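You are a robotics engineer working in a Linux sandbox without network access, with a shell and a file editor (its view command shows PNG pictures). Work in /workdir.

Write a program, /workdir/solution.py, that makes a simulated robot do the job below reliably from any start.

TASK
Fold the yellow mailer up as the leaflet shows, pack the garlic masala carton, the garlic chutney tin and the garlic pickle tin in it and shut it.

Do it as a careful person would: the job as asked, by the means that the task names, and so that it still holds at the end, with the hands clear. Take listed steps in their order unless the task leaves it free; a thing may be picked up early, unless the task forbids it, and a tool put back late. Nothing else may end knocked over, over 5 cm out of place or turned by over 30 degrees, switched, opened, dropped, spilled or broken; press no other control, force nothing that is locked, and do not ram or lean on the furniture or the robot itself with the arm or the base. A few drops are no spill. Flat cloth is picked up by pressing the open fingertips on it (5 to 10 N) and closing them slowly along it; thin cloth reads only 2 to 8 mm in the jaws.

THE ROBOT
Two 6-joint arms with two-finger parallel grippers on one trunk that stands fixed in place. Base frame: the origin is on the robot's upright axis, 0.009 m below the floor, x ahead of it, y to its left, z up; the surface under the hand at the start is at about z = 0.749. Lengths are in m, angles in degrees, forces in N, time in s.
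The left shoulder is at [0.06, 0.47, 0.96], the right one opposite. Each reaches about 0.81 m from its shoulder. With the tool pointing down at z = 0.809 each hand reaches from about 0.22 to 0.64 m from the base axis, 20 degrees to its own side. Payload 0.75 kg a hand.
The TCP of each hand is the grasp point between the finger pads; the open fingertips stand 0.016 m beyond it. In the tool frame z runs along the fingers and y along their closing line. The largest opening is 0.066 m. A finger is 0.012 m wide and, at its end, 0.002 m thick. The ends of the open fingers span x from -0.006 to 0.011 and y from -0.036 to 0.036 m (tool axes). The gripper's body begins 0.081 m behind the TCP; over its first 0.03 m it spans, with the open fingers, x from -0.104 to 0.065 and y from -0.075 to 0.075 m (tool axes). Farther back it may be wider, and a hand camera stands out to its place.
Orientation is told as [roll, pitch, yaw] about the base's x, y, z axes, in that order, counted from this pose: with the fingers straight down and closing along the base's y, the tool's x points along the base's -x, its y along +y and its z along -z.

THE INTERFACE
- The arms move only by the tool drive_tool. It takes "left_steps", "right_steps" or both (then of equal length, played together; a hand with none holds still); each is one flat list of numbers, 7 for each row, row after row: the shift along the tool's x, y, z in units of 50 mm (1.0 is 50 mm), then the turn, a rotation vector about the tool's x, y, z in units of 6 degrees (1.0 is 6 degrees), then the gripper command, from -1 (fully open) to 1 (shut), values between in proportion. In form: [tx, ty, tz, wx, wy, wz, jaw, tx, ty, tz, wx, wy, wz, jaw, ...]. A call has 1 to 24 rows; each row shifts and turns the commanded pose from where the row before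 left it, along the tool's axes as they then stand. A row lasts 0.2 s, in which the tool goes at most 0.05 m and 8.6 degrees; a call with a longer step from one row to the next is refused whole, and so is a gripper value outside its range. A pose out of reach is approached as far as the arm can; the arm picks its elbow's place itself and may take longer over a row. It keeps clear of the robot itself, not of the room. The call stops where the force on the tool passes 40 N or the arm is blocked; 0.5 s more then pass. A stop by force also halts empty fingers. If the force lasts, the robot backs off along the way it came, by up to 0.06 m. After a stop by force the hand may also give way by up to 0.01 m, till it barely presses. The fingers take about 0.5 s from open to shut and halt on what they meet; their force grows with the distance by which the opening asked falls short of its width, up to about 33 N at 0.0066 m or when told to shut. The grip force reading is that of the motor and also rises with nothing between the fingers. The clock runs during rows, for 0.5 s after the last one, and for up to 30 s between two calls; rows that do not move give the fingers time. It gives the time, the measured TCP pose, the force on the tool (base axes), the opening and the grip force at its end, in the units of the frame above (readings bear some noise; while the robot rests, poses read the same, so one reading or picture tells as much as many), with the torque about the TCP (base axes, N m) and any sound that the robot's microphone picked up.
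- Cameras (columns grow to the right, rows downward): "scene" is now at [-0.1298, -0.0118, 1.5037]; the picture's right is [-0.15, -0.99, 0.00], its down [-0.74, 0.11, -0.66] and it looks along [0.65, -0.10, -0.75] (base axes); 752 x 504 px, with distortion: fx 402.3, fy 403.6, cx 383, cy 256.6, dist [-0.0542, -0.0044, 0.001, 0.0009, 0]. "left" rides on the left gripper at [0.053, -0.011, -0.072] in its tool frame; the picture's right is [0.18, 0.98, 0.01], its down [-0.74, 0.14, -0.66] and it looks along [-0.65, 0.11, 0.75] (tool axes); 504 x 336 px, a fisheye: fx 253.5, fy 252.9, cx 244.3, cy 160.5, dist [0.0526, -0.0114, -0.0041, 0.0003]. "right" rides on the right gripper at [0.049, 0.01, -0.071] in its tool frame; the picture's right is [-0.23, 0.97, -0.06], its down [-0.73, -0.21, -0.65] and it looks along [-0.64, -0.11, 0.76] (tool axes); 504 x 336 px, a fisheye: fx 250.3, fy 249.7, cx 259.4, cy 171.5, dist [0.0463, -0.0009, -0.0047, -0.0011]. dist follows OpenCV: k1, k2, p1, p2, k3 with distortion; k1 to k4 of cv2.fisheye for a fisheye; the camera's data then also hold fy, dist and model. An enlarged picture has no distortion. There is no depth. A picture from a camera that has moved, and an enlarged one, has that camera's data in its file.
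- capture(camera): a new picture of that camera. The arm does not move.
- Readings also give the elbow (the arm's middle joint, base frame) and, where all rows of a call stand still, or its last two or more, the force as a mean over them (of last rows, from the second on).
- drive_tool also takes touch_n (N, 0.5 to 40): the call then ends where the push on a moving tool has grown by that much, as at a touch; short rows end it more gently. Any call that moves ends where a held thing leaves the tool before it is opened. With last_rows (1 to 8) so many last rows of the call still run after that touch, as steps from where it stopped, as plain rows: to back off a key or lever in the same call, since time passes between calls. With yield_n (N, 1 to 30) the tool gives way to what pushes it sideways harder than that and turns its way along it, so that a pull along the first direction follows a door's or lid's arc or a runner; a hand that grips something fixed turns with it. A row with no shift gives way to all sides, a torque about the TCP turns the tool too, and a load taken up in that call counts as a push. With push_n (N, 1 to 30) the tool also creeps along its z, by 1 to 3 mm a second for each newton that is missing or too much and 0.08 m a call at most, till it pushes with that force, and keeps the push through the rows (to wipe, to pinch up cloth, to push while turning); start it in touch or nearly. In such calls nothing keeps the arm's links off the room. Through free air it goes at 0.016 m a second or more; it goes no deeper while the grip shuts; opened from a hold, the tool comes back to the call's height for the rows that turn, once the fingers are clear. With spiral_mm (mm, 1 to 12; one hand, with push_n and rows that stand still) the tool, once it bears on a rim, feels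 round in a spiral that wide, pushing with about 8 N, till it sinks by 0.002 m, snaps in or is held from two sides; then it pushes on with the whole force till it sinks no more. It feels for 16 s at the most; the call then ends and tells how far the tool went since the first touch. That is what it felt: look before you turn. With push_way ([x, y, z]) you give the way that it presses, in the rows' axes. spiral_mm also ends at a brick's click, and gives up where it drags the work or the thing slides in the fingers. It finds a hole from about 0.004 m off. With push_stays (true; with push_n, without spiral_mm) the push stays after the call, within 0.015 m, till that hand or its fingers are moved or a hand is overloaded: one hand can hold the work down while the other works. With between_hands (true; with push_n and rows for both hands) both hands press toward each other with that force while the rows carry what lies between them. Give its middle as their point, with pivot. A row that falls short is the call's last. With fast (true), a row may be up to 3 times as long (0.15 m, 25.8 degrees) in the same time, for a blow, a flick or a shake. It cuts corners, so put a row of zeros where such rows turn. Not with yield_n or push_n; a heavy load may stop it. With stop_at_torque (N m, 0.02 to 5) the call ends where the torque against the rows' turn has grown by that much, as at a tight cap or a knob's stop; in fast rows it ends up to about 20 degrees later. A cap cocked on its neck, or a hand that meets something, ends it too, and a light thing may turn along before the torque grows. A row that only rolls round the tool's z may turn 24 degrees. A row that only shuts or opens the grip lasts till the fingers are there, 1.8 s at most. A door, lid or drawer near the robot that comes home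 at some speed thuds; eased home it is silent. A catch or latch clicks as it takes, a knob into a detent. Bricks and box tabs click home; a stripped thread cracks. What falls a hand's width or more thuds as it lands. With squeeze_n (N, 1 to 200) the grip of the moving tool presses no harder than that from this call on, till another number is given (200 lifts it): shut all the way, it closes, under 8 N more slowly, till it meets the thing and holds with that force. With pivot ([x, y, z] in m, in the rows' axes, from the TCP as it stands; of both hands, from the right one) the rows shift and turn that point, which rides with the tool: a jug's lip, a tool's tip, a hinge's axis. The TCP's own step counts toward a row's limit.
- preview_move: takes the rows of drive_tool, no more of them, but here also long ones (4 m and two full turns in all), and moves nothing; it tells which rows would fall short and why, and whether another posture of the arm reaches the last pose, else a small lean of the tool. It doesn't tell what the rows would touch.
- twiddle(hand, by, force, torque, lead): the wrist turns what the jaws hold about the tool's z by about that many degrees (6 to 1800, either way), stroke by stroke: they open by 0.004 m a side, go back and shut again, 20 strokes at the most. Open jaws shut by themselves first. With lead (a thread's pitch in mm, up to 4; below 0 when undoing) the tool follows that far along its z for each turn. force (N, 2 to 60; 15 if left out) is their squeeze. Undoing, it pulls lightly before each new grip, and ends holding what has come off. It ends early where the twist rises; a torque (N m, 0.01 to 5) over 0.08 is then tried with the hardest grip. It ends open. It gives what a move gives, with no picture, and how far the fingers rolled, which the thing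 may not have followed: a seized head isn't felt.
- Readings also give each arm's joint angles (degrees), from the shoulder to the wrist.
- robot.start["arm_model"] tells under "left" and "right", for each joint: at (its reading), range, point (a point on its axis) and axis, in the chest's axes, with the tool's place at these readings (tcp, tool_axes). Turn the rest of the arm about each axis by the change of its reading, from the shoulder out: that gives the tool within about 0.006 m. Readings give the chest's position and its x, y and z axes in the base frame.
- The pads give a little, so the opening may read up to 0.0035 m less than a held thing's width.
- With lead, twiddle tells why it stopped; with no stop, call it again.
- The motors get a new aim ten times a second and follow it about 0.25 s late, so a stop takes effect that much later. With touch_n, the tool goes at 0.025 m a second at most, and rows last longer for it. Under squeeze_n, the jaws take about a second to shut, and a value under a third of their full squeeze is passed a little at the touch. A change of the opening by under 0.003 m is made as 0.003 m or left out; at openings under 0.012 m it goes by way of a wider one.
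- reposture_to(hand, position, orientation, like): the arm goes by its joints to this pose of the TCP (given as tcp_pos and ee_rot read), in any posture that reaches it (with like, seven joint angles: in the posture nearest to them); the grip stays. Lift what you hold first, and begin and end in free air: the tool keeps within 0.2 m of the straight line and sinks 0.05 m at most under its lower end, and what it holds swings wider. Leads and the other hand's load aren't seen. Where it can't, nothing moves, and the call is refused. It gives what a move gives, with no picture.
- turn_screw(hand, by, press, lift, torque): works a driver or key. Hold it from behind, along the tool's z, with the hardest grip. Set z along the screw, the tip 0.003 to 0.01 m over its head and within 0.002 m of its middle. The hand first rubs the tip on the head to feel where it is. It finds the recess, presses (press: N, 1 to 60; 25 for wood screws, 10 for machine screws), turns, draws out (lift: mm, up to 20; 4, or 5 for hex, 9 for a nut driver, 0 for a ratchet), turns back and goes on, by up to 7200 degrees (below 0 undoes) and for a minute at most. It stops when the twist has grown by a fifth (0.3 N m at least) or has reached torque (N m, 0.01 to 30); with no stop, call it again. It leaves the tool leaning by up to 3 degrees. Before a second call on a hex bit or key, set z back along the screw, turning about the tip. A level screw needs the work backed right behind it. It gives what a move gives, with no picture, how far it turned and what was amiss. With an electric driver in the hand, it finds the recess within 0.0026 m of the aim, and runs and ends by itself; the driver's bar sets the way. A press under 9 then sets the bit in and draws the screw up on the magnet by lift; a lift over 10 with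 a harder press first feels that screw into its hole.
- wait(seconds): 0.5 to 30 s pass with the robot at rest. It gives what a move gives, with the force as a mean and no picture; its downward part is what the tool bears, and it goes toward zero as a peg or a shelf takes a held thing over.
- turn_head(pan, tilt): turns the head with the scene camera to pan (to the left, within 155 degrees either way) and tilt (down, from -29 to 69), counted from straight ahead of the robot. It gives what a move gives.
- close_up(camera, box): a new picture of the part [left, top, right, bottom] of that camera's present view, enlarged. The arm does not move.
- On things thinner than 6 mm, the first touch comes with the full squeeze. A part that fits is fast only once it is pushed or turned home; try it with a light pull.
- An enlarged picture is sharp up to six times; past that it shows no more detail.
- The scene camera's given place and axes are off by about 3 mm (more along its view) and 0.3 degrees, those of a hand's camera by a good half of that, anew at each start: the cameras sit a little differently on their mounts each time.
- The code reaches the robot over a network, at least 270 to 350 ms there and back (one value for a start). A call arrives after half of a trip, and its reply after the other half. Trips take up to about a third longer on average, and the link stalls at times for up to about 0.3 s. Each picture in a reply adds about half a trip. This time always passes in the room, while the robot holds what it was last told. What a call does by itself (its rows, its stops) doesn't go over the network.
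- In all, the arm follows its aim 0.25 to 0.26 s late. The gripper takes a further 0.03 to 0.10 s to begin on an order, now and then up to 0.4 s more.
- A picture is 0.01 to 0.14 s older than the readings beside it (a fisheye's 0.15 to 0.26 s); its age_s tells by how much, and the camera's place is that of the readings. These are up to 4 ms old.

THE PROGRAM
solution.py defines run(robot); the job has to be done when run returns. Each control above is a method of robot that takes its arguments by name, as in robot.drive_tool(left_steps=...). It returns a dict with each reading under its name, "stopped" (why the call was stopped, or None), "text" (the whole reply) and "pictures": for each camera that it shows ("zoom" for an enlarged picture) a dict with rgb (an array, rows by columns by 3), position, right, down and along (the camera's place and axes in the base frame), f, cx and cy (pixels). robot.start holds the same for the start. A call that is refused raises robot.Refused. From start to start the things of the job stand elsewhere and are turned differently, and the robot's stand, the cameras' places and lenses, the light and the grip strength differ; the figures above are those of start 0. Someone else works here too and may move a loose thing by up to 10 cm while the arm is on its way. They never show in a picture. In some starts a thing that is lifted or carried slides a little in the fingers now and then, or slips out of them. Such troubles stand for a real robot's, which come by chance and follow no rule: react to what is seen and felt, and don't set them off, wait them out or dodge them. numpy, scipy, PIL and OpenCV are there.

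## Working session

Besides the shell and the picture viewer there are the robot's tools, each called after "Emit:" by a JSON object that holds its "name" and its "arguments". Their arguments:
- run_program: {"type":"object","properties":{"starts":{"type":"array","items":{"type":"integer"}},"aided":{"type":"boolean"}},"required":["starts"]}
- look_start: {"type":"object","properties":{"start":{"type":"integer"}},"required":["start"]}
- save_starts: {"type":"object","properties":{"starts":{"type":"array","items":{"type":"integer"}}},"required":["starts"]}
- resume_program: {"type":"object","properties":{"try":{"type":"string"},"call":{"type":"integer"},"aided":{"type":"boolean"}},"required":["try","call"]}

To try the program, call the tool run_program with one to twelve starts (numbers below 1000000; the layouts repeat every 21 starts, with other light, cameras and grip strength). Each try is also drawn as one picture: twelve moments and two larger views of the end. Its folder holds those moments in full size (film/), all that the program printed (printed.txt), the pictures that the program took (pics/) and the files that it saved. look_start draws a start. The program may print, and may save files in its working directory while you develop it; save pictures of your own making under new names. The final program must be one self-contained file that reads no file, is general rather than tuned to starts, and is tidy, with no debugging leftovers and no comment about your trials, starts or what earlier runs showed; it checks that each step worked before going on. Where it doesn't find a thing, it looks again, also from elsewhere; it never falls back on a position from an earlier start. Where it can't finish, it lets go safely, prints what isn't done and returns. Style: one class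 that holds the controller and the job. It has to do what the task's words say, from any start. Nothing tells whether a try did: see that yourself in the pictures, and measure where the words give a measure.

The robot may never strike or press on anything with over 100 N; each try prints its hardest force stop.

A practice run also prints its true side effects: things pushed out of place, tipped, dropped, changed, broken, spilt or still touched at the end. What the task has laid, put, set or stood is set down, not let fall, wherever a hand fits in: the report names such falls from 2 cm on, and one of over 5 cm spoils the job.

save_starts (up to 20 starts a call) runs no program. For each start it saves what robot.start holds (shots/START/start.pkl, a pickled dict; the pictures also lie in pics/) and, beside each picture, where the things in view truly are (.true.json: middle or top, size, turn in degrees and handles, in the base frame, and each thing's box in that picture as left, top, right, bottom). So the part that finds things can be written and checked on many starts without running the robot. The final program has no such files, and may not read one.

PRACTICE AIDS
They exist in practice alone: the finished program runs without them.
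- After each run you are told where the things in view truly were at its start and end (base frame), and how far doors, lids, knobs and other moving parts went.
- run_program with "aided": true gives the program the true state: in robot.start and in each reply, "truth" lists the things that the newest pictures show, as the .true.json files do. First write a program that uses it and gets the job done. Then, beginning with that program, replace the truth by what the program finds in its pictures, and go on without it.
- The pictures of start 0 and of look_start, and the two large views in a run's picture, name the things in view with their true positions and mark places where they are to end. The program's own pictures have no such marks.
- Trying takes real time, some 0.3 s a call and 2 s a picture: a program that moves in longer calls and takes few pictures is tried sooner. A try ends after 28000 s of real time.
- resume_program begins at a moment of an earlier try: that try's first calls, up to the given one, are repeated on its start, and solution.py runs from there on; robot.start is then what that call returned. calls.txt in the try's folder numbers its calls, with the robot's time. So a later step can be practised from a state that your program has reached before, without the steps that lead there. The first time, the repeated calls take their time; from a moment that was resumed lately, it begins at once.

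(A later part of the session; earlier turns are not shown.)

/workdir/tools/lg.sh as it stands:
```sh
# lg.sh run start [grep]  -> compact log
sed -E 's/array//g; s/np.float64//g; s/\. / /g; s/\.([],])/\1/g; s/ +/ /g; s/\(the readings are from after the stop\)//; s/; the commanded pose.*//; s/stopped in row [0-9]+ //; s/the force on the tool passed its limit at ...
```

```bash
cd /workdir; for s in 24 37 38 39 40 54 42 43; do echo "== $s"; W=160 bash tools/lg.sh 068 $s '!! [a-z]|FAILED|REFUSED|pinch .* False|Trace|ANCHOR'; cat runs/068_start$s/printed.txt; done; python tools/sides.py '068_*'
```

```text
== 24
1 1s ANCHOR survey:2.home:3 left [0 -0 0 -0 -0 -0] [0 0.1 0.1 -0 -0 -0 ]
2 2s ANCHOR survey:2.home:3 right [-0 -0 -0 -0 0 -0] [-0 -0 -0 -0 0 -0]
305 !! roll_side:12.close_wall:15.rock:1 None click, click
384 !! roll_side:12.close_wall:13.rock:1 None click, click
564 !! shut_lid:11.cup:1 (right hand): the held thing left the tool
585 1391s ANCHOR let_go:13.home:3 right [-0 0 -0 -0 0 -0] [-0 -0.2 -0 -0.1 -0 0.1]
591 1401s ANCHOR let_go:13.home:3 left [0 -0 -0 -0 -0 0] [-0.5 0.1 -0.2 -0 0.2 0.1]
== 37
1 1s ANCHOR survey:2.home:3 left [0 -0 0 -0 -0 0] [0 0.3 0 -0 -0 0 ]
2 2s ANCHOR survey:2.home:3 right [-0 0 0 0 -0 0] [-0 0 0 0 -0 0]
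317 !! roll_side:12.close_wall:13.rock:1 None click, click
394 !! roll_side:12.close_wall:15.rock:1 None click, click
572 !! shut_lid:11.cup:1 (right hand): the held thing left the tool
615 1484s ANCHOR let_go:13.home:3 right [-0 0 0 -0 0 -0] [-0.4 -0.2 0.5 0 -0.1 0.1]
621 1495s ANCHOR let_go:13.home:3 left [0 -0 -0 0 0 -0] [-0.4 -0 0.1 -0 0.1 0.2]
== 38
1 1s ANCHOR survey:2.home:3 left [0 0 0 -0 -0 -0] [0.2 -0.4 -0.3 -0 -0 -0 ]
2 2s ANCHOR survey:2.home:3 right [-0 0 0 0 0 0] [-0 0 0 0 0 0]
326 !! roll_side:12.close_wall:13.rock:1 None click, click
405 !! roll_side:12.close_wall:15.rock:1 None click, click
457 1053s ANCHOR pack:7.stow:9 right [0 -0 0 0 -0 0] [-0.2 -0 -1.6 0.1 0 -0 ]
497 !! fold_wing:1.relocate:7.grab_wall:18 None None right hand out of reach, approached as far as the arm can: row 4 (row 4: the arm would meet the robot's bod
498 !! fold_wing:1.relocate:7.grab_wall:18 None None right hand out of reach, approached as far as the arm can: row 1 (row 1: the arm would meet the robot's bod
499 !! fold_wing:1.relocate:7.grab_wall:18 None None right hand out of reach, approached as far as the arm can: row 1 (row 1: the arm would meet the robot's bod
500 !! fold_wing:1.relocate:7.grab_wall:18 None None right hand out of reach, approached as far as the arm can: row 1 (row 1: the arm would meet the robot's bod
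601 !! shut_lid:11.cup:1 (right hand): the held thing left the tool
622 1416s ANCHOR let_go:13.home:3 right [0 0 0 -0 0 -0] [-0.1 -0.2 -0.1 -0 0 -0 ]
628 1426s ANCHOR let_go:13.home:3 left [-0 0 -0 0 0 -0] [-0.2 -0.2 0.3 -0.1 -0 -0.1]
== 39
1 1s ANCHOR survey:2.home:3 left [-0 0 -0 0 0 0] [-0 0 -0 0 0 0]
2 2s ANCHOR survey:2.home:3 right [-0 0 0 0 -0 0] [-0 0 0 0 -0 0]
186 !! raise_wall:17.pinch:13 (right hand): the held thing left the tool
191 384s ANCHOR raise_wall:20.home:3 left [0 -0 0 -0 -0 0] [-0.3 -0.2 -0.8 -0.1 -0 0 ]
341 !! roll_side:12.close_wall:13.rock:1 None click, click
419 !! roll_side:12.close_wall:15.rock:1 None click, click
596 !! shut_lid:11.cup:1 (right hand): the held thing left the tool
597 !! shut_lid:11.cup:1 (right hand): the held thing left the tool
614 1483s ANCHOR let_go:13.home:3 right [0 0 0 0 -0 0] [0 0 0.5 0 -0.1 0.1]
620 1494s ANCHOR let_go:13.home:3 left [0 0 0 0 -0 -0] [0 0.1 0 0 -0 -0 ]
== 40
1 1s ANCHOR survey:2.home:3 left [-0 0 0 0 0 0] [0.2 -0.3 0 -0.1 -0.1 0 ]
2 2s ANCHOR survey:2.home:3 right [-0 -0 0 -0 0 -0] [-0 -0 0 -0 0 -0]
102 152s ANCHOR set_aside:39.find_goods:2.home:3 left [0 0 -0 -0 -0 0] [-0.2 0.1 0.5 0.1 0 0 ]
174 !! raise_wall:17.pinch:14 (left hand): the held thing left the tool
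178 331s ANCHOR raise_wall:20.home:3 right [-0 -0 0 0 -0 -0] [-0 0.1 -0.1 0.1 -0 -0 ]
330 !! roll_side:12.close_wall:13.rock:1 None click, click
409 !! roll_side:12.close_wall:15.rock:1 None click, click
587 !! shut_lid:11.cup:1 (right hand): the held thing left the tool
608 1397s ANCHOR let_go:13.home:3 right [0 0 0 0 -0 -0] [0 -0.3 0.1 -0 -0 0.1]
614 1407s ANCHOR let_go:13.home:3 left [0 -0 0 -0 -0 0] [-1.1 -0.3 -0.4 -0.2 0.3 0 ]
== 54
1 1s ANCHOR survey:2.home:3 left [-0 0 0 0 0 -0] [0.3 -0.3 0 -0.1 -0.1 0 ]
2 2s ANCHOR survey:2.home:3 right [0 0 0 0 -0 -0] [0 0 0 0 -0 -0]
319 !! roll_side:12.close_wall:13.rock:1 None click, click
397 !! roll_side:12.close_wall:15.rock:1 None click, click
429 !! pack:7.stow:7 (right hand): the held thing left the tool
431 1029s ANCHOR pack:7.stow:9 right [0 0 0 -0 0 0] [-0.2 0.3 -0.1 0.1 0 -0.3]
613 1440s ANCHOR let_go:13.home:3 right [-0 0 0 -0 0 -0] [0.6 -0.7 -0.3 -0.1 -0 0 ]
== 42
1 1s ANCHOR survey:2.home:3 left [0 -0 -0 -0 -0 0] [0 -0.1 -0.1 -0 -0 0 ]
2 2s ANCHOR survey:2.home:3 right [0 0 0 0 -0 0] [0 -0.1 0 0 -0 0 ]
159 !! raise_wall:17.pinch:13 (left hand): the held thing left the tool
164 324s ANCHOR raise_wall:20.home:3 right [0 -0 -0 -0 -0 0] [-0.2 -0.5 -0.5 -0 -0 0 ]
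314 !! roll_side:12.close_wall:13.rock:1 None click, click
390 !! roll_side:12.close_wall:15.rock:1 None click, click
442 1048s ANCHOR pack:7.stow:9 left [0 0 -0 -0 -0 0] [-1 0.5 -4.3 0.1 0.3 0 ]
588 1402s ANCHOR let_go:13.home:3 right [-0 0 0 -0 0 -0] [0.5 -0.6 0.4 0 -0.2 0.2]
== 43
1 1s ANCHOR survey:2.home:3 left [0 -0 -0 -0 -0 0] [0 0.1 -0 -0 -0 0 ]
2 2s ANCHOR survey:2.home:3 right [-0 -0 -0 -0 0 0] [-0 -0 -0 -0 0 0]
303 !! roll_side:12.close_wall:15.rock:1 None click, click
381 !! roll_side:12.close_wall:15.rock:1 None click, click
068_24 l1 |lift onan t5 i18 |crea b78 f82 onan t36 i13 |roll o34 t36 i13 |roll o90 t84 i96 |hold o90 t84 i96 |roll o90 t88 i92 ['15']
068_24 r2 |lift onan t6 i17 |crea b88 f88 onan t33 i12 |grab o31 t33 i12 |grab onan t33 i12 |roll onan t82 inan |hold o90 t82 i97 |roll o90 t90 i89 ['13']
068_37 l1 |lift onan t7 i17 |crea b78 f83 onan t35 i13 |roll o34 t35 i13 |roll o90 t82 i97 |hold o90 t82 i97 |roll o90 t90 i89 ['13']
068_37 r2 |lift onan t5 i18 |crea b87 f88 onan t34 i14 |grab o32 t34 i14 |grab onan t34 i14 |roll onan t82 inan |hold o90 t82 i97 |roll o90 t90 i89 ['15']
068_38 l1 |lift onan t6 i18 |crea b79 f83 onan t34 i13 |roll o34 t34 i13 |roll o90 t83 i96 |hold o90 t83 i96 |roll o90 t89 i91 ['13']
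068_38 r2 |lift onan t8 i16 |crea b87 f88 onan t35 i11 |grab o32 t35 i11 |grab onan t35 i11 |roll onan t83 inan |hold o90 t83 i96 |roll o90 t89 i90 ['15']
068_39 l1 |lift onan t3 i20 |crea b78 f83 onan t33 i14 |roll o35 t33 i14 |roll o90 t82 i97 |hold o90 t82 i97 |roll o90 t90 i90 ['13']
068_39 r2 |lift onan t7 i16 |crea b88 f88 onan t36 i12 |grab o33 t36 i12 |grab onan t36 i12 |roll onan t85 inan |hold o90 t85 i94 |roll o90 t90 i90 ['15']
068_40 l2 |lift onan t3 i19 |crea b87 f88 onan t33 i14 |grab o32 t33 i14 |grab onan t33 i14 |roll onan t81 inan |hold o90 t81 i98 |roll o90 t89 i91 ['15']
068_40 r1 |lift onan t4 i20 |crea b77 f82 onan t33 i15 |roll o35 t33 i15 |roll o90 t81 i98 |hold o90 t81 i98 |roll o90 t91 i88 ['13']
068_42 l2 |lift onan t3 i20 |crea b88 f88 onan t34 i15 |grab o32 t34 i15 |grab onan t34 i15 |roll onan t84 inan |hold o90 t84 i96 |roll o90 t90 i90 ['15']
068_42 r1 |lift onan t5 i18 |crea b78 f83 onan t37 i14 |roll o35 t37 i14 |roll o90 t83 i96 |hold o90 t83 i96 |roll o90 t92 i88 ['13']
068_43 l2 |lift onan t5 i18 |crea b87 f88 onan t34 i14 |grab o33 t34 i14 |grab onan t34 i14 |roll onan t83 inan |hold o90 t83 i96 |roll o90 t90 i89 ['15']
068_43 r1 |lift onan t8 i15 |crea b78 f82 onan t38 i11 |roll o35 t38 i11 |roll o90 t84 i95 |hold o90 t84 i95 |roll o90 t91 i88 ['15']
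068_54 l2 |lift onan t3 i20 |crea b87 f88 onan t33 i15 |grab o32 t33 i15 |grab onan t32 i15 |roll onan t83 inan |hold o90 t83 i97 |roll o90 t90 i89 ['15']
068_54 r1 |lift onan t16 i4 |crea b77 f82 onan t39 i4 |roll o34 t39 i4 |roll o90 t81 i98 |hold o90 t81 i98 |roll o90 t89 i90 ['13']
```

View /workdir/runs/068_start37/film.png

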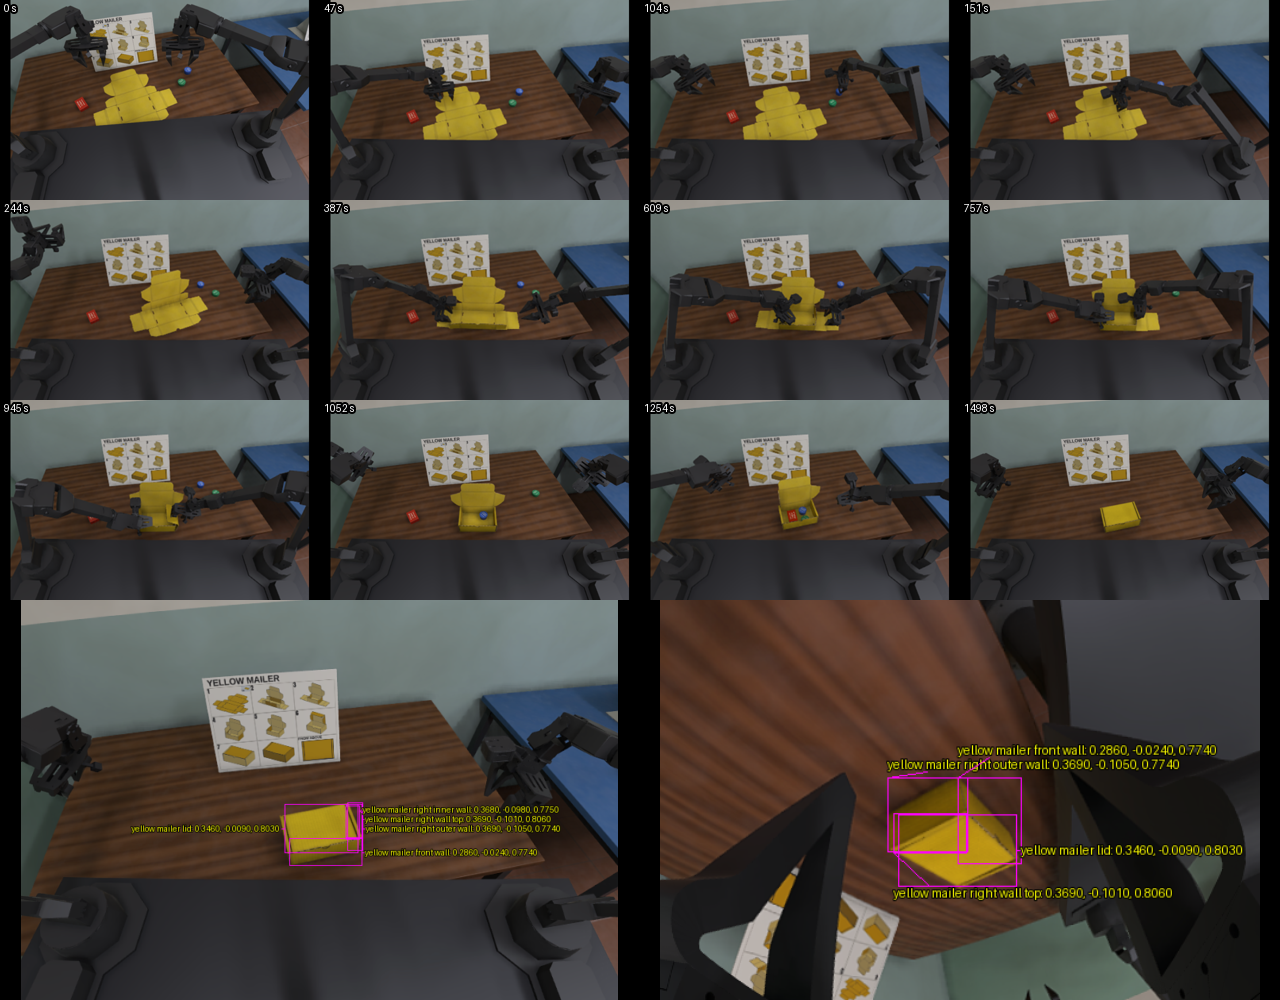

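```bash
cd /workdir && cat src/c_eyes.py src/d_goods.py
```

```text
    # ------------------------------------------------------------------ seeing the mailer

    def build_blank(self):
        """Sample the panels' edges on both faces and draw a map of the flat blank."""
        self.map = np.full((500, 500), 255, np.uint8)
        edges = []
        for k, (name, side) in enumerate(PARTS):
            half = np.array(PANELS[name][3], float)
            both = [half, half[::-1] * [1, -1]]
            loops = [both[side < 0] if PANELS[name][2] == 90 else np.vstack(both)]
            cv2.fillPoly(self.map, [np.int32(np.round(loops[0] + [150, 250]))], k)
            if name == "base":
                loops += [(np.array(SLOT) * [x, y])[::x * y] for x in (1, -1) for y in (1, -1)]
            for loop in loops:
                for a, b in zip(loop, np.roll(loop, -1, 0)):
                    count, (x, y) = int(norm(b - a) // 4), unit(b - a)
                    edges += [[*a + (b - a) * (i + 0.5) / count, face, y, -x, 0, k]
                              for i in range(count) for face in (1.5, -1.5)]
        edges = np.array(edges)
        self.points, self.outward, self.owner = edges[:, :3], edges[:, 3:6], edges[:, 6].astype(int)
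        self.cut = self.panel_at(self.points + 2 * self.outward) == 255

    def panel_at(self, points):
        cell = np.clip(np.round(points[..., :2] + [150, 250]), 0, 499).astype(int)
        return self.map[cell[..., 1], cell[..., 0]]

    def angles(self, h):
        return {name: self.folds[part(name, SIDE[h])] for name in PANELS}

    def slope(self, h, name):
        return np.degrees(np.arccos(min(frame(name, self.angles(h))[2, 2], 1)))

    def expect(self, h, **angles):
        for name, angle in angles.items():
            self.folds[part(name, SIDE[h])] = angle

    def shape(self, place, folds):
        """The panels' frames and the edge samples in the base frame."""
        frames = [place]
        for (name, side), angle in zip(PARTS[1:], folds[1:]):
            frames.append(frames[part(PANELS[name][0], side)] @ crease(name, side, angle))
        frames = np.array(frames)
        own = frames[self.owner]
        return frames, np.einsum("nij,nj->ni", own[:, :3, :3], self.points) + own[:, :3, 3]

    def picture(self, camera, box=None):
        """A picture with its camera's true pose, its yellowness and what hides things in it."""
        if box is None:
            reply = self.robot.capture(camera=camera)
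        else:
            reply = self.robot.close_up(camera=camera, box=box)
        view = dict(reply["pictures"][camera if box is None else "zoom"])
        view["pose"] = pose(np.array(view["position"]) * 1e3,
                            np.c_[view["right"], view["down"], view["along"]])
        if camera in SIDE:
            view["mount"] = inv(self.reading(camera)) @ view["pose"]
            view["pose"] = self.camera(camera, self.joints(camera), view["mount"])
        smooth = cv2.GaussianBlur(np.float32(view["rgb"]), (0, 0), 0.9)
        yellow = np.maximum(smooth[..., 1] - smooth[..., 2], 0)
        view["yellow"] = yellow / max(np.percentile(yellow, 98), 30)
        view["arms"] = [self.balls(h, self.joints(h), self.width(h)) for h in SIDE]
        return view

    def camera(self, h, q, mount):
        return self.tool(h, q) @ nudge(self.errors[h][2]) @ mount

    def outline(self, view, place, folds):
        """The edge samples at which the yellow should end, their pixels and their normals."""
        frames, points = self.shape(place, folds)
        eye, axes = view["pose"][:3, 3], frames[self.owner, :3, :3]
        rays, ranges = unit(points - eye), norm(points - eye, axis=1)
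        outward = np.einsum("nij,nj->ni", axes, self.outward)
        face = axes[:, :, 2] * self.points[:, 2:]
        pixels = project(view, points)
        seen = ((pixels > 6) & (pixels < np.array(view["yellow"].shape[::-1]) - 7)).all(1)
        if eye[0] < DECK[0]:
            seen &= eye[0] + rays[:, 0] * (DECK[1] - eye[2]) / rays[:, 2] > DECK[0] + 8
        for centres, radii in view["arms"]:
            along, away = rays @ (centres - eye).T, norm(centres - eye, axis=1)
            seen &= ~((away ** 2 - along ** 2 < (radii + 3) ** 2) & (along > radii + 10)
                      & (along < ranges[:, None] + radii)).any(1)
        on_card, probes = np.zeros(len(points), bool), [points, points - face + 3 * outward]
        for k, back in enumerate(inv(frames)):
            start, ends = apply(back, eye), apply(back, probes)
            share = start[2] / (start[2] - ends[..., 2] + 1e-9)
            hit = self.panel_at(start + (ends - start) * share[..., None]) == k
            seen &= ~(hit[0] & (self.owner != k) & ((1 - share[0]) * ranges > 2))
            on_card |= hit[1]
        flank = (outward * rays).sum(1)
        flutes = self.cut & (flank < -0.35)
        seen &= np.where((face * rays).sum(1) < 0, flutes | ~on_card, flutes & on_card)
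        dark = project(view, points + np.where(flank[:, None] < -0.35, -face, outward)) - pixels
        normals = unit(project(view, points + np.cross(outward, face)) - pixels)[:, ::-1] * [1, -1]
        normals *= np.sign((normals * dark).sum(1))[:, None]
        return seen, pixels[seen], normals[seen]

    def search(self, view, place, pivot, spread):
        """The mailer's best pose within a wide spread, by a shrinking random search."""
        seen = self.outline({**view, "arms": []}, place, self.folds)[0]
        frames, points = self.shape(place, self.folds)
        outward = np.einsum("nij,nj->ni", frames[self.owner, :3, :3], self.outward)[seen][::2]
        points, shade = points[seen][::2] - pivot, np.log(view["yellow"] + 0.25)
        random = np.random.default_rng(0)
        tries = random.uniform(-1, 1, (6000, 6)) * spread
        for probe, scatter in ((14, 0.12), (10, 0.08), (7, 0.05), (5, 0.025), (3, 0)):
            turns, shifts = from_turn(tries[:, 3:]).transpose(0, 2, 1), pivot + tries[:, None, :3]
            light, dark = (sample(shade, project(view, (points + d * outward) @ turns + shifts))
                           for d in (-probe, probe))
            best = tries[np.argsort(-np.nansum(np.clip(light - dark, -0.45, 0.45), 1))[:20]]
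            tries = np.repeat(best, 50, 0) + random.normal(size=(1000, 6)) * spread * scatter
        return nudge(best[0], pivot) @ place

    def align(self, view, place, folds, pivot, spread):
        """Pull the model's edges onto the picture's.

        Gives the pose, the folds, the share of edges that were met and the fit's covariance.
        """
        loose = np.flatnonzero(spread)
        prior, change = np.diag(np.r_[spread[loose], 0.5] ** -2.0), np.zeros(len(spread))

        def state(x):
            return nudge(x, pivot) @ place, folds + x[6:]

        for reach in (14, 9, 6, 4, 3, 2.5):
            seen, pixels, normals = self.outline(view, *state(change))
            offsets, contrast = find_edges(view["yellow"], pixels, normals, reach)
            moved = [project(view, self.shape(*state(change + d))[1][seen])
                     for d in np.eye(len(change))[loose] * 0.1]
            slopes = np.c_[((moved - pixels) * normals).sum(2).T / 0.1, np.ones(len(pixels))]
            step = np.zeros(len(prior))
            for _ in range(6):
                miss = offsets - slopes @ step
                weight = np.clip(contrast / 0.08 - 0.5, 0, 1) / (1 + (4 * miss / reach) ** 2) / 2
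                cover = inv(slopes.T * weight @ slopes + prior)
                step = cover @ (slopes.T @ (weight * offsets) - prior @ np.r_[change[loose], 0])
            change[loose] += step[:-1]
        met = ((abs(miss) < 1.5) & (contrast > 0.06)).sum() / max(len(miss), 60)
        return *state(change), met, cover

    def scan(self, view, h, shapes):
        """Of these sets of fold angles, take the one whose edges the picture shows best."""
        def score(shape):
            self.expect(h, **shape)
            _, pixels, normals = self.outline(view, self.mailer, self.folds)
            offsets, contrast = find_edges(view["yellow"], pixels, normals, 5)
            return (np.clip(contrast / 0.08 - 0.5, 0, 1) * (1 - (offsets / 6) ** 2) - 0.45).sum()

        self.expect(h, **max(shapes, key=score))

    def zoom(self, border):
        """A close-up of the mailer and of a border round it, in pixels."""
        pixels = project(self.scene, self.shape(self.mailer, self.folds)[1])
        corners = [pixels.min(0) - border, pixels.max(0) + border]
        corners = np.clip(corners, 0, self.scene["yellow"].shape[::-1])
        return self.picture("scene", [int(x) for x in corners.ravel()])

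    def look(self, h=LEFT, *choices, height=0, **unsure):
        """Measure the mailer's pose and folds; true if it lies about where it was thought to.

        Each choice is a list of shapes to pick from; so is a fold named with a range of angles.
        """
        before, expected, fits = self.mailer, self.folds.copy(), []
        choices += tuple([{name: angle} for angle in range(low, high + 1, 4)]
                         for name, (low, high) in unsure.items())
        spread = np.r_[8, 8, height, 0, 0, 3, 0, np.where(abs(self.folds[1:]) > 4, 4, 1.5)]
        for attempt in range(3):
            if attempt:
                self.mailer = self.search(self.zoom(90), before, before[:3, 3],
                                          np.array([80, 80, 0, 0, 0, 20]) * (attempt + 0.5))
            view, pivot = self.zoom(22), self.mailer[:3, 3]
            if choices:
                self.mailer = self.align(view, self.mailer, self.folds, pivot, spread)[0]
            for shapes in choices:
                self.scan(view, h, shapes)
                spread[[6 + part(name, SIDE[h]) for name in shapes[0]]] = 8
            fits.append(self.align(view, self.mailer, self.folds, pivot, spread))
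            if fits[-1][2] > 0.6:
                break
        place, folds, met, _ = max(fits, key=lambda fit: fit[2])
        if met < (0.6 if height else 0.45):
            self.mailer, self.folds = before, expected
            raise RuntimeError("the mailer is not in the shape that it should have")
        self.mailer, self.folds, self.seen_folds = place, folds, folds.copy()
        return steps_between(before, place, 12, 5) < 1

    def find_blank(self):
        """Find the flat blank, and the table's height from its size in the picture."""
        for pan in (0, 30, -30):
            self.reply = self.robot.turn_head(pan=pan, tilt=52)
            self.scene = self.picture("scene")
            guess = pose(rot("z", pan) @ [340, 0, 745], rot("z", pan))
            self.mailer = self.search(self.scene, guess, guess[:3, 3], [140, 200, 0, 0, 0, 55])
            try:
                self.look(height=30)
                return self.look(height=5)
            except RuntimeError:
                continue
        raise RuntimeError("the mailer is not to be seen")

    # ------------------------------------------------------------------ calibrating the arms

    def sighting(self, h, spread):
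        """A hand camera's pose over the blank as its picture shows it, or None."""
        view, q = self.picture(h), self.joints(h)
        pivot = self.tool(h, q)[:3, 3]
        place = self.search(view, self.mailer, pivot, np.repeat(spread, 3))
        loose = np.r_[np.repeat([20, 8], 3), np.zeros(len(PARTS))]
        place, _, met, cover = self.align(view, place, self.folds, pivot, loose)
        if met < 0.6:
            return None
        noise = cover[:6, :6] + np.diag(np.repeat([0.4, 0.1], 3) ** 2)
        return {"joints": q, "mount": view["mount"], "view": view,
                "tool": self.mailer @ inv(place) @ view["pose"] @ inv(view["mount"]),
                "weight": inv(np.linalg.cholesky(noise))}

    @staticmethod
    def camera_shift(views):
        """How far a hand camera sits off its given place, from the open fingers' outlines."""
        red = np.mean([view["rgb"][..., 0] for view in views], 0) / 120
        view = {**views[0], "pose": np.mean([view["mount"] for view in views], 0)}
        shift = np.zeros(3)
        edges = np.array([np.linspace(*(edge * [1, side, 1])[::side], 10)
                          for side in (1, -1) for edge in FINGER_EDGES])

        def misses(x, ends, normals, clear):
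            off = project(view, edges - x).reshape(-1, 2) - ends
            return np.r_[(off * normals).sum(1)[clear], 0.2 * x]

        for reach in (12, 6, 3, 2):
            pixels = project(view, edges - shift)
            normals = (unit(np.gradient(pixels, axis=1))[..., ::-1] * [-1, 1]).reshape(-1, 2)
            offsets, contrast = find_edges(red, pixels.reshape(-1, 2), normals, reach)
            ends = pixels.reshape(-1, 2) + normals * offsets[:, None]
            shift = least_squares(misses, shift, loss="cauchy", f_scale=reach / 5,
                                  args=(ends, normals, contrast > 0.06)).x
        return shift

    def fit_errors(self, h, sightings):
        """Find the errors of an arm's joints, stand and camera that explain its sightings."""
        likely = np.zeros((3, 6))
        likely[2, :3] = self.camera_shift([seen["view"] for seen in sightings])
        spread = np.array([[2, 1.5, 1.5, 3, 3, 3], [6, 6, 6, 0.4, 0.4, 0.4],
                           [0.3, 0.3, 0.4, 0.2, 0.2, 0.2]])

        def misses(x):
            self.errors[h] = x.reshape(3, 6)
            off = [seen["weight"] @ difference(self.camera(h, seen["joints"], np.eye(4)),
                                               seen["tool"]) for seen in sightings]
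            return np.r_[np.ravel(off), ((self.errors[h] - likely) / spread).ravel()]

        fit = least_squares(misses, self.errors[h].ravel(), loss="soft_l1", f_scale=2, ftol=1e-4)
        self.errors[h] = fit.x.reshape(3, 6)

    def calibrate(self, h):
        """Look at the flat blank with a hand's camera from many sides and fit the arm's errors."""
        stations = [((70, 110, 120), 12, 110, -20), ((100, 150, 70), 5, 90, 10),
                    ((30, 120, 70), 40, 100, 0), ((110, 170, 60), 25, 30, -40),
                    ((20, 190, 50), 8, 90, -90), ((20, 20, 45), 20, 90, -80),
                    ((150, 110, 55), 35, 130, -110), ((130, 90, 50), 18, 150, -190)]
        sightings = []
        for (x, y, z), tilt, toward, spin in stations * 2:
            x, y, z = self.mailer[:3, 3] * [0.7, 0.8 * SIDE[h], 1] + [x + 100, y, z]
            tips = self.at(h, hand((x, y, z + 40 * (not sightings)), tilt, toward, spin),
                           mailer=np.eye(4))[0]
            if self.margin(h, tips) < 3:
                continue
            self.swing({h: [self.solve(h, tips)]}, OPEN)
            self.move({h: self.by(h, (0, 0, -4))}, free=True)
            if len(sightings) % 4 == 0 and not self.look():
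                sightings = []
            seen = self.sighting(h, (8, 3) if sightings else (20, 8))
            if seen:
                sightings.append(seen)
                self.fit_errors(h, sightings)
            if len(sightings) == len(stations):
                break
        self.move({h: self.by(h, (0, 0, 60))})
        self.home(h)
        if len(sightings) < 5:
            raise RuntimeError(f"the {h} hand's camera does not make out the blank")

    # ------------------------------------------------------------------ the table and the goods

    def from_above(self, view, image, centre, half, height):
        """An image of the view, laid on a level plane, and the places of its cells."""
        axes = [np.arange(c - r, c + r, max(half) / 200) for c, r in zip(centre, half)]
        places = np.stack(np.meshgrid(*axes, self.mailer[2, 3] + height), -1)[:, :, 0]
        return sample(np.float32(image), project(view, places)), places

    @staticmethod
    def patches(mask, places):
        """Convex outlines and areas of the patches of a mask from above."""
        cell, mask = places[0, 1, 0] - places[0, 0, 0], np.uint8(mask)
        for kind, size in ((cv2.MORPH_CLOSE, 3), (cv2.MORPH_OPEN, 4)):
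            mask = cv2.morphologyEx(mask, kind, np.ones((int(size / cell) * 2 + 1,) * 2))
        contours = cv2.findContours(mask, cv2.RETR_EXTERNAL, cv2.CHAIN_APPROX_SIMPLE)[0]
        return [(places[tuple(cv2.convexHull(contour)[:, 0].T[::-1])],
                 cv2.contourArea(contour) * cell ** 2) for contour in contours]

    def find_table(self):
        """The table runs along its wood's grain and comes at least as near as the blank."""
        red, _ = self.from_above(self.scene, self.scene["rgb"][..., 0], (480, 0), (220, 480), 0)
        dy, dx = np.gradient(cv2.GaussianBlur(np.log(np.nan_to_num(red) + 10), (0, 0), 1.5))
        grain = cv2.blur(np.dstack([dx * dx - dy * dy, 2 * dx * dy]), (21, 21))
        votes, bins = np.histogram(bearing(grain[..., 0], grain[..., 1]) / 2, 50, (-50, 50))
        square = pose(self.mailer[:3, 3], rot("z", bins[votes.argmax()] + 1))
        blank = apply(inv(square) @ self.mailer, self.points)
        self.table = square @ pose((blank[:, 0].min(), 0, 0))

    def find_leaflet(self):
        """The leaflet's foot is the long near edge of the white patch behind the blank."""
        centre = self.mailer[:3, 3]
        white, places = self.from_above(self.scene, self.scene["rgb"].min(2),
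                                        centre[:2] + [400, 0], (250, 480), 0)
        behind = abs(norm(places - centre, axis=2) - 445) < 115
        mask = white > np.nanpercentile(white[behind], [15, 97]).mean()
        feet = [(norm(b - a), (a + b) / 2, bearing(*(rot("z", 90) @ (b - a))[:2]))
                for hull, area in self.patches(mask, places) if area > 15000
                for a, b in zip(hull, np.roll(hull, -1, 0))]
        feet = [foot for foot in feet if abs(foot[2]) < 50 and norm(foot[1] - centre) < 560]
        if feet:
            _, middle, direction = max(feet, key=lambda foot: foot[0])
            self.leaflet = pose(middle, rot("z", direction))

    def work_place(self, h, x, y, yaw, flat=False):
        """A pose for the mailer near the wished one, on the table and short of the leaflet."""
        place = pose((x, y * SIDE[h], self.mailer[2, 3]), rot("z", yaw * SIDE[h]))
        bearers = [(x, y * side, 0) for x, y in ((-60, 100), (-25, 165)) for side in (1, -1)]
        shift = max(0, -apply(inv(self.table) @ place, bearers)[:, 0].min())
        if flat and self.leaflet is not None:
            shift = min(shift, -apply(inv(self.leaflet) @ place, self.points)[:, 0].max() - 12)
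        return pose(self.table[:3, 0] * shift) @ place

    def spot(self, name, view, centre, half):
        """Note a good's place and direction, if the picture shows it in that area."""
        channel, (*size, height) = GOODS[name][:2]
        rgb = cv2.GaussianBlur(np.float32(view["rgb"]), (0, 0), 0.8) + 8
        own, places = self.from_above(view, rgb[..., channel], centre, half, height - 1.5)
        tint = np.log(own / sample(np.delete(rgb, channel, 2).max(2), project(view, places)))
        if channel == 0:  # wood is reddish itself
            tint -= np.median(np.r_[tint[tint > 0.1], np.zeros(tint.size // 12)]) + 0.25
        eye, found = view["pose"][:3, 3], []
        for level, glare in ((0, np.inf), (0.12, np.inf), (0.25, np.inf), (0, 215), (0, 195)):
            for hull, area in self.patches((tint > level) | (own > glare), places):
                foot = eye + (hull - eye) * (1 + height / (eye[2] - hull[0, 2]))
                top, both = cv2.intersectConvexConvex(*np.float32([hull[:, :2], foot[:, :2]]))
                if top > 400 and area < 8000:
                    middle, sides, yaw = cv2.minAreaRect(both)
                    colour = np.nanpercentile(tint[norm(places[..., :2] - middle, axis=2) < 35], 92)
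                    if min(sides) > 14 and max(sides) < 100 and colour > max(0.22, level + 0.12):
                        doubt = 20 + abs(np.sort(sides) - size).sum() + 8 * (glare < np.inf)
                        found.append((colour ** 2 / doubt, middle, sides, yaw))
        if found:
            _, middle, sides, yaw = max(found)
            across = sides[0] < sides[1]
            if max(sides) < 1.25 * min(sides) and name in self.goods:
                across = cos(2 * (yaw - heading(self.goods[name]))) < 0
            self.goods[name] = pose((*middle, self.mailer[2, 3] - 1.5), rot("z", yaw + 90 * across))
        return bool(found)

    def find_goods(self, *names):
        """Look for goods with the head's camera, then with the hands' along the deck."""
        self.home(LEFT, RIGHT)
        view = self.picture("scene")
        missing = [name for name in names if not self.spot(name, view, (480, 0), (300, 600))
                   or self.goods[name][0, 3] < DECK[0] + 65]
        for y in (400, 200):
            for h in SIDE:
                if missing:
                    above = hand((320, y, self.mailer[2, 3] + 270), spin=-170, lean=25)
                    self.go(h, self.at(h, above, OPEN, mailer=np.eye(4)))
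                    view = self.picture(h)
                    missing = [name for name in missing
                               if not self.spot(name, view, (300, y * SIDE[h]), (200, 220))]
                    self.home(h)
        if missing:
            raise RuntimeError(f"the {missing[0]} is not to be seen")

    @staticmethod
    def before(tips, up=0):
        """The pose from which a grasp is aimed."""
        return pose((0, 0, up)) @ tips @ pose((10, 0, -60))

    def grasp(self, name, place, leans):
        """The most comfortable grasp of a good: its margin, the hand and the fingertips' pose."""
        options = []
        h = LEFT if place[1, 3] > 0 else RIGHT
        for lean in leans:
            for yaw in range(0, 360, 180 if name == CARTON else 20):
                tips = place @ pose(axes=rot("z", yaw)) @ hand((0, 0, 9), spin=180, lean=lean)
                margin = min(self.margin(h, stage)
                             for stage in (tips, self.before(tips), self.before(tips, 40)))
                ease = min(margin, 12) - abs(lean) / 10 - abs(self.solve(h, tips, 1)[5] + 70) / 60
                options.append((ease, margin, h, tips))
        return max(options, key=lambda option: option[0])[1:]

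    def take(self, name, leans):
        """Pick a good up across its width, aiming by the hand's camera; gives the hand."""
        for _ in range(8):
            margin, h, tips = self.grasp(name, self.goods[name], leans)
            if margin < 1:
                self.rake(h, name)
                continue
            self.go(h, (self.before(tips, 40), OPEN))
            for _ in range(4):
                self.move({h: (self.before(tips), OPEN, np.zeros(3))}, free=True)
                last = self.goods[name]
                if not self.spot(name, self.picture(h), last[:2, 3], (140, 140)):
                    break
                now = self.goods[name]
                twist = ((heading(now) - heading(last) + 90) % 180 - 90) * (name == CARTON)
                tips = nudge(np.r_[(now - last)[:3, 3], 0, 0, twist], last[:3, 3]) @ tips
                if self.margin(h, tips) < -2 or abs(self.solve(h, tips) - self.want[h]).max() > 70:
                    break
                if norm((now - last)[:3, 3]) < 8 and abs(twist) < 12:
                    self.move({h: (tips @ pose((0, 0, -26)), OPEN, np.zeros(3))}, free=True)
                    self.move({h: (tips, OPEN, np.zeros(3))}, step=9, free=True)
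                    self.move({h: self.by(h, gap=0)}, still=3, squeeze_n=12)
                    if self.has_good(h):
                        return h
                    self.move({h: self.by(h, gap=OPEN)}, still=2)
            self.move({h: self.by(h, (0, 0, 60))})
            self.find_goods(name)
        raise RuntimeError(f"the {name} cannot be picked up")

    def rake(self, h, name):
        """Draw a good that is too far off to be grasped toward the arm's shoulder."""
        place = self.goods[name][:3, 3]
        outward = pose(place, rot("z", bearing(*(place - SHOULDER[h])[:2])))
        way = [(outward @ hand((x, 0, z), lean=50), 36, np.zeros(3))
               for x, z in ((20, 100), (62, 45), (62, 9), (-20, 9), (-10, 9), (-10, 100))]
        if self.margin(h, way[2][0], 36) < -2:
            raise RuntimeError(f"the {name} is out of reach")
        self.go(h, way[0])
        self.move({h: way[1:]}, step=12)
        self.find_goods(name)

    def has_good(self, h):
        return self.width(h) > 12

    def put_down(self, h):
        """Open the fingers a little and draw them off the good."""
        self.move({h: self.by(h, gap=min(OPEN, self.width(h) + 7))}, still=3)
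        self.move({h: self.by(h, (0, 0, 30))}, step=8, squeeze_n=200)

    def set_aside(self, names, areas):
        """Set the goods aside that lie in these areas: (pose, length, right edge, left edge)."""
        def room(points):
            local = [(*apply(inv(place), points).T, *sizes) for place, *sizes in areas]
            return np.min([np.max([x - length, right - y, y - left], 0)
                           for x, y, _, length, right, left in local], 0)

        def handy(place, name):
            return self.grasp(name, place, GOODS[name][3:])[0] > 4

        grid = np.array([(x, y, self.mailer[2, 3] - 1.5)
                         for x in range(280, 690, 15) for y in range(-540, 541, 15)])
        x, y, _ = apply(inv(self.table), grid).T
        grid = grid[(x > 45) & (abs(y + 40) < 560) & (room(grid) > 42)]
        if self.leaflet is not None:
            x, y, _ = apply(inv(self.leaflet), grid).T
            grid = grid[(x < -110) | (abs(y) > 330)]
        for name in [*names] * 3:
            place = self.goods[name]
            if room(place[:3, 3]) > 25 and handy(place, name):
                continue
            h = self.take(name, (0, -15, -30, -45, 20))
            place, grip = self.goods[name], self.tips(h)
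            here = place[:3, 3]
            others = [good[:3, 3] for other, good in self.goods.items() if other != name]
            free = grid[norm(grid[:, None] - others, axis=2).min(1) > 90]
            motions = (nudge(np.r_[point - here, 0, 0, twist], here)
                       for point in free[np.argsort(norm(free - here, axis=1))]
                       for twist in (0, 35, -35, 70, -70))
            motion = next((motion for motion in motions
                           if all(self.margin(h, blend(grip, motion @ grip, share)) > 5 * share
                                  for share in np.arange(1, 0, -0.1))
                           and handy(motion @ place, name)), np.eye(4))
            self.move({h: [(pose((0, 0, 36)) @ tips, 0, np.zeros(3))
                           for tips in (grip, motion @ grip)]}, step=18, free=True)
            if self.has_good(h):
                self.move({h: self.by(h, (0, 0, -37))}, step=8)
                self.put_down(h)
            self.move({h: self.by(h, (0, 0, 60))})
            self.find_goods(name)

    def stow(self, h, name):
        """Set the held good down in the tray, where the wings and the flap will miss it."""
        def at(x, y, z):
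            return self.mailer @ hand((x, y, z + 10.5), spin=180, lean=lean), 0, np.zeros(3)

        _, _, (ahead, side), lean = GOODS[name]
        half, taken = self.width(h) / 2 + 1, self.by(h)
        self.move({h: self.by(h, (0, 0, 80))})
        lifted = self.want[h]
        self.swing({h: [self.solve(h, at(-25, 280 * SIDE[h], 85)[0])]})
        if not self.look():
            self.swing({h: [lifted]})
            self.move({h: taken}, step=10)
            self.put_down(h)
            return self.move({h: self.by(h, (0, 0, 60))})
        y = side * (58 - half)
        land, stay = {1: (52 - half, 60 - half), 0: (4, 4), -1: (half - 58, half - 51)}[ahead]
        if self.has_good(h):
            self.move({h: [at(-20, y, 85), at(np.clip(land, -20, 12), y, 70), at(land, y, 33)]},
                      step=20, free=True)
        if self.has_good(h):
            self.move({h: [at(land, y, -1), at(stay, y, -1)]}, step=5)
            self.put_down(h)
        self.move({h: self.by(h, (-12, 0, 65))})
        self.leave(h)
        return self.look()

    def pack(self, name):
        for _ in range(5):
            self.relocate(self.work_place(LEFT, 345, 0, 0))
            self.find_goods(name)
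            if (abs(apply(inv(self.mailer), self.goods[name][:3, 3]))[:2] < [55, 80]).all():
                return
            self.set_aside([name], [(self.mailer, 999, -225, 225)])
            self.stow(self.take(name, GOODS[name][3:]), name)
        raise RuntimeError(f"the {name} is not in the mailer")
```

```bash
cd /workdir && sed -n 1,270p src/e_fold.py
```

```text
    # ------------------------------------------------------------------ moves on the card

    def hold(self, h, spots, tilts, z=0, gap=56, force=11, spin=-90):
        """Hold the mailer down with the open fingers' tips, at the first spot within reach."""
        def at(choice, height, out=0, push=0):
            x, y, tilt = choice
            tips = hand((x - out / 10, y + out, z + height), tilt, spin=spin)
            return self.at(h, tips, gap, (0, 0, -push))

        for _ in range(5):
            best = max(((*spot, tilt) for spot in spots for tilt in tilts),
                       key=lambda choice: min(self.margin(h, at(choice, 10)[0], gap), 4))
            self.go(h, at(best, 125 - z, 200 - best[1]))
            if self.look():
                self.move({h: [at(best, 100 - z, 8), at(best, 25)]}, free=True)
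                self.move({h: at(best, 11)}, free=True)
                self.move({h: [at(best, 4), at(best, 4, 0, force)]}, step=3, firm=True)
                if self.look():
                    return
                self.leave(h)
        raise RuntimeError("the mailer does not stay under the hand")

    def leave(self, h):
        """Take a hand up off the mailer and out to its own side."""
        _, y, z = apply(inv(self.mailer), self.tips(h)[:3, 3])
        up, out = max(25, 90 - z), max(30, 215 - y * SIDE[h])
        self.move({h: self.by(h, (0, 0, 10))}, step=5)
        self.move({h: [self.by(h, (0, 0, up)), self.by(h, (-10, out, up + 40))]})

    def grab_wall(self, h):
        """Hold the finished tray by a side wall, leaning as far off the lid as the deck allows."""
        def at(shift, gap=34, push=0):
            return self.at(h, hand(np.add((-40, 94.7, 42), shift), lean=lean), gap, (0, 0, -push))

        for _ in range(6):
            if self.on_wall == h:
                return self.look()
            for lean in range(30, 0, -4):
                if self.margin(h, at(0)[0], 0) > 4:
                    break
            self.go(h, at((-10, 70, 80)))
            if self.look():
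                self.move({h: at((-10, 0, 40))}, free=True)
                self.move({h: at(0)})
                self.move({h: at(0, 0)}, still=3, squeeze_n=200)
                self.on_wall = h
                if 6 < self.width(h) < 13:
                    self.move({h: at(0, 0, 8)})
                else:
                    self.free_wall()
        raise RuntimeError("the tray's wall cannot be grasped")

    def free_wall(self):
        h, self.on_wall = self.on_wall, None
        self.move({h: self.by(h)})
        self.move({h: self.by(h, gap=30)}, still=2)
        self.move({h: [self.by(h, (-12, 0, 40)), self.by(h, (-10, 140, 80))]})

    def lift_edge(self, h, name, x, y, radius, force):
        """Bend a flat panel up by the friction of the shut fingers on its free edge.

        The other hand, which holds the mailer down, pushes back.
        """
        def at(angle, out, up, push=0):
            tips = self.at(h, hand((x, y + radius * cos(angle) + out, radius * sin(angle) + up), 7))
            return tips[0], 0, push * unit((holder - tips[0])[:3, 3] * [1, 1, 0])

        def stroke(way, step):
            self.move({h: way, other: [(holder, self.gap[other], press - 0.8 * push)
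                                       for _, _, push in way]}, step, firm=True)

        other = OTHER[h]
        holder, press = self.tips(other), self.force[other]
        for depth, more in ((4, 0), (4.5, 0.5), (3.5, 1), (5, -0.5), (2.5, 0.5), (6, 1.5), (4, 0)):
            start, push = self.slope(h, name), force + more
            self.go(h, at(0, 25, 70))
            self.move({h: at(0, 10, 20)}, free=True, squeeze_n=200)
            self.move({h: at(0, 9, 5)}, free=True)
            self.move({h: at(0, 9, -depth)}, step=3, firm=True)
            landed = apply(self.tool(h, self.joints(h)), TIP)[2] - self.mailer[2, 3]
            angles = np.linspace(0, 57, 6)[1:]
            if start < 4:
                stroke([at(0, 2, landed - 1, push)], 2)
                stroke([at(0, 0, landed + 4, push)], 1)
                stroke([at(angle, min(angle / 20, 2), landed, np.interp(angle, (36, 60), (push, 2)))
                        for angle in angles], 3)
            else:
                stroke([at(0, 2, landed - 1), at(0, -8, landed + 4)], 1.5)
                stroke([at(angle, -8, 0) for angle in angles], 3)
            stroke([at(29, 4, 0), at(29, 25, 5), at(29, 45, 55)], 12)
            self.look(h, **{name: (0, 76)})
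            if self.slope(h, name) > 17:
                return
        raise RuntimeError(f"the {h} {name} does not come up off the table")

    def pinch(self, h, name, point, toward, bend=1, spin=0, gap=40, back=50, **angles):
        """Take a panel by its faces, coming along its plane; angles bend it as the jaws shut."""
        grip, angles = hand((*point, 0), 90, toward, spin), {**self.angles(h), **angles}
        now, held = frame(name, self.angles(h)) @ grip, frame(name, angles) @ grip

        def at(off, up=0, opening=gap):
            x, y, z = apply(now, (0, 0, -off))
            z = up + max(z, 4 + abs(held[2, 1]) * gap / 2)
            return self.at(h, pose((x, y, z), held[:3, :3]), opening)

        self.go(h, at(back + 15, 25), bend)
        self.move({h: at(back)}, free=True)
        self.move({h: [at(25), at(0)]}, step=14)
        self.move({h: at(0, 0, 8)}, still=1, squeeze_n=200)
        self.move({h: self.at(h, held)}, still=2)
        self.pinched[h] = name, grip
        if self.has_card(h):
            self.expect(h, **angles)
        return self.has_card(h)

    def regrip(self, h, name, point, toward):
        """Slide the jaws along the card that they hold, and pinch it at another point."""
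        if self.has_card(h):
            self.pinched[h] = name, hand((*point, 0), 90, toward)
            held = frame(name, self.angles(h)) @ self.pinched[h][1]
            self.move({h: self.by(h, gap=16)}, still=1)
            self.move({h: self.at(h, held @ pose((0, 0, -10)), 16)}, step=10, free=True)
            self.move({h: self.at(h, held, 8)}, step=4, still=1)
            self.move({h: self.at(h, held)}, still=2)

    def has_card(self, h):
        return 0.8 < self.width(h) < 6

    def turn(self, h, mailer=None, hold=0, **goal):
        """Bend creases to these angles by the pinched panel, and slide the mailer to a pose."""
        if not self.has_card(h):
            return
        (name, grip), start = self.pinched[h], self.angles(h)
        mailer = self.mailer if mailer is None else mailer
        count = np.ceil(max([steps_between(self.mailer, mailer, 12, 4),
                             *(abs(goal[key] - start[key]) / 5 for key in goal)]))
        way = []
        for share in np.arange(1, count + 1) / count:
            angles = {key: a + (goal.get(key, a) - a) * share for key, a in start.items()}
            way.append(self.at(h, frame(name, angles) @ grip,
                               mailer=blend(self.mailer, mailer, share)))
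        self.move({h: way}, step=12, turn=8)
        self.mailer = mailer
        self.expect(h, **goal)
        if hold:
            self.wait(hold)

    def release(self, h, gap=30, back=60, away=(0, 40, 50)):
        self.move({h: self.by(h, gap=gap)}, still=1)
        self.move({h: self.by(h, (0, 0, 8), back)}, step=15)
        self.move({h: self.by(h, away)})

    def relocate(self, place, near=(25, 8)):
        """Slide the mailer to a pose, unless it is near it: by a side wall, or else by a wing."""
        for _ in range(3):
            if steps_between(self.mailer, place, *near) < 1:
                return
            h = RIGHT if heading(self.mailer) + heading(place) > self.mailer[1, 3] / 3 else LEFT
            if self.rolled(h):
                self.grab_wall(h)
                tips = inv(self.mailer) @ self.tips(h)
                self.move({h: [(blend(self.mailer, place, share) @ tips, 0, np.zeros(3))
                               for share in (0, 0.5, 1)]}, step=10, turn=3)
                self.mailer = place
                self.free_wall()
            else:
                self.pinch(h, "wing", (205, 120), 30, gap=30)
                self.turn(h, place)
                self.release(h, away=(0, 90, 20))
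            self.look()

    # ------------------------------------------------------------------ the steps of the job

    def survey(self):
        """Find the mailer, the table and the leaflet, and calibrate both arms on the blank."""
        self.home(LEFT, RIGHT)
        self.find_blank()
        self.find_table()
        self.find_leaflet()
        for h in SIDE:
            self.calibrate(h)

    def ear_reach(self, h):
        tips = frame("back_ear", {"back": 9, "back_ear": 45}) @ hand((103, 120, 0), 90, 60)
        q = self.solve(h, self.at(h, tips)[0], -1)
        return min(*(q - JOINT_RANGE[0]), *(JOINT_RANGE[1] - q))

    def make_room(self):
        front, back = sorted(SIDE, key=self.ear_reach)
        flat, middle = self.work_place(back, 340, 20, 5, True), self.work_place(front, 340, 0, 0)
        beside = sorted((-155 * SIDE[back], 250 * SIDE[back]))
        self.find_goods(*GOODS)
        self.set_aside(GOODS, [
            (self.mailer, 270, *beside), (flat, 280, *beside), (flat, 65, -235, 235),
            (self.work_place(front, 395, 70, -24), 65,
             *sorted((-235 * SIDE[front], 290 * SIDE[front]))),
            (middle, 999, -235, 235), (middle, 30, -325, 325)])

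    def attempts(self, h, name, least, count=3):
        """Count the attempts at a fold, until it is seen to stay bent by the least angle."""
        for attempt in range(count):
            if self.angles(h)[name] < least:
                yield attempt
        if self.angles(h)[name] < least:
            raise RuntimeError(f"the {name.replace('_', ' ')} panel does not stay folded")

    def raise_wall(self, h, wall):
        """Fold the back or the front wall up, with one of its ears as a handle."""
        ahead, ear = (1 if wall == "back" else -1), wall + "_ear"
        places = [self.work_place(h, 340, 20, 5, True),
                  self.work_place(OTHER[h] if wall == "back" else h, 395, 70, -24),
                  self.work_place(h, 340, 0, 0)]
        start, end = places[:2] if wall == "back" else places[1:]
        for _ in self.attempts(h, wall, 72, 4):
            if wall == "front":
                self.relocate(start)
            spots = [(90, 90), (160, 70)] if self.angles(h)["back"] < 10 else []
            self.hold(OTHER[h], [*spots, (10 * ahead, 153), (10 * ahead, 195)], (14, 27, 36))
            if self.slope(h, ear) < 17:
                self.lift_edge(h, ear, 88 * ahead, 95, 56, 4)
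            now, far = self.angles(h), wall == "back" and self.ear_reach(h) < 1
            raised = {wall: max(now[wall], 4.5 + 4.5 * ahead),
                      ear: max(now[ear], 49.5 - 4.5 * ahead - 0.6 * now[wall])}
            self.pinch(h, ear, (103 * ahead, 120),
                       *((115, 1) if far else (96 - 36 * ahead, -ahead)), **raised)
            self.leave(OTHER[h])
            self.home(OTHER[h])
            if wall == "back":
                self.turn(h, start)
            if not far:
                self.turn(h, **{wall: 70, ear: 20})
                self.turn(h, **{wall: 110, ear: 0})
                self.turn(h, **{wall: 140, ear: -24})
                self.turn(h, end)
                self.turn(h, hold=15, **{wall: 148})
                self.turn(h, **{wall: 86, ear: 5})
            self.release(h)
            self.look(h, **{wall: (0, 100)})

    def fold_ears(self, h):
        self.relocate(self.work_place(h, 340, 0, 0))
        self.hold(OTHER[h], [(0, 153)], [27])
        for ear in ("back_ear", "front_ear"):
            for attempt in self.attempts(h, ear, 68):
                wall = self.angles(h)["back"]
                if ear == "back_ear":
                    self.pinch(h, ear, (101, 128), 58, -1, back=55)
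                    self.turn(h, back_ear=40)
                    self.turn(h, back_ear=70, back=min(wall, 75))
                else:
                    self.pinch(h, ear, (-101, 125), 180, back=40)
                self.turn(h, hold=15, **{ear: 136 + 6 * attempt})
                self.turn(h, **{ear: 82})
                self.turn(h, back=wall)
                self.release(h, back=35, away=(-10, 50, 50))
                self.look(h, **{ear: (-8, 100)})
        self.leave(OTHER[h])

    def crease_side(self, h):
        """Soften the creases at the foot and the top of an outer wall.

        The jaws reach over the inner wall's own crease, lest it give way instead of the top one.
        """
        self.relocate(self.work_place(h, 340, 0, 0))
        self.hold(OTHER[h], [(-10, 36)], [5], gap=20, spin=-160)
        for _ in range(4):
            if self.slope(h, "inner") < 17:
                self.lift_edge(h, "inner", 0, 165, 63, 3.5)
            top = max(self.slope(h, "inner"), 42) - self.angles(h)["outer"]
            self.pinch(h, "inner", (-5, 210), 100, back=45, top=top, inner=0)
```

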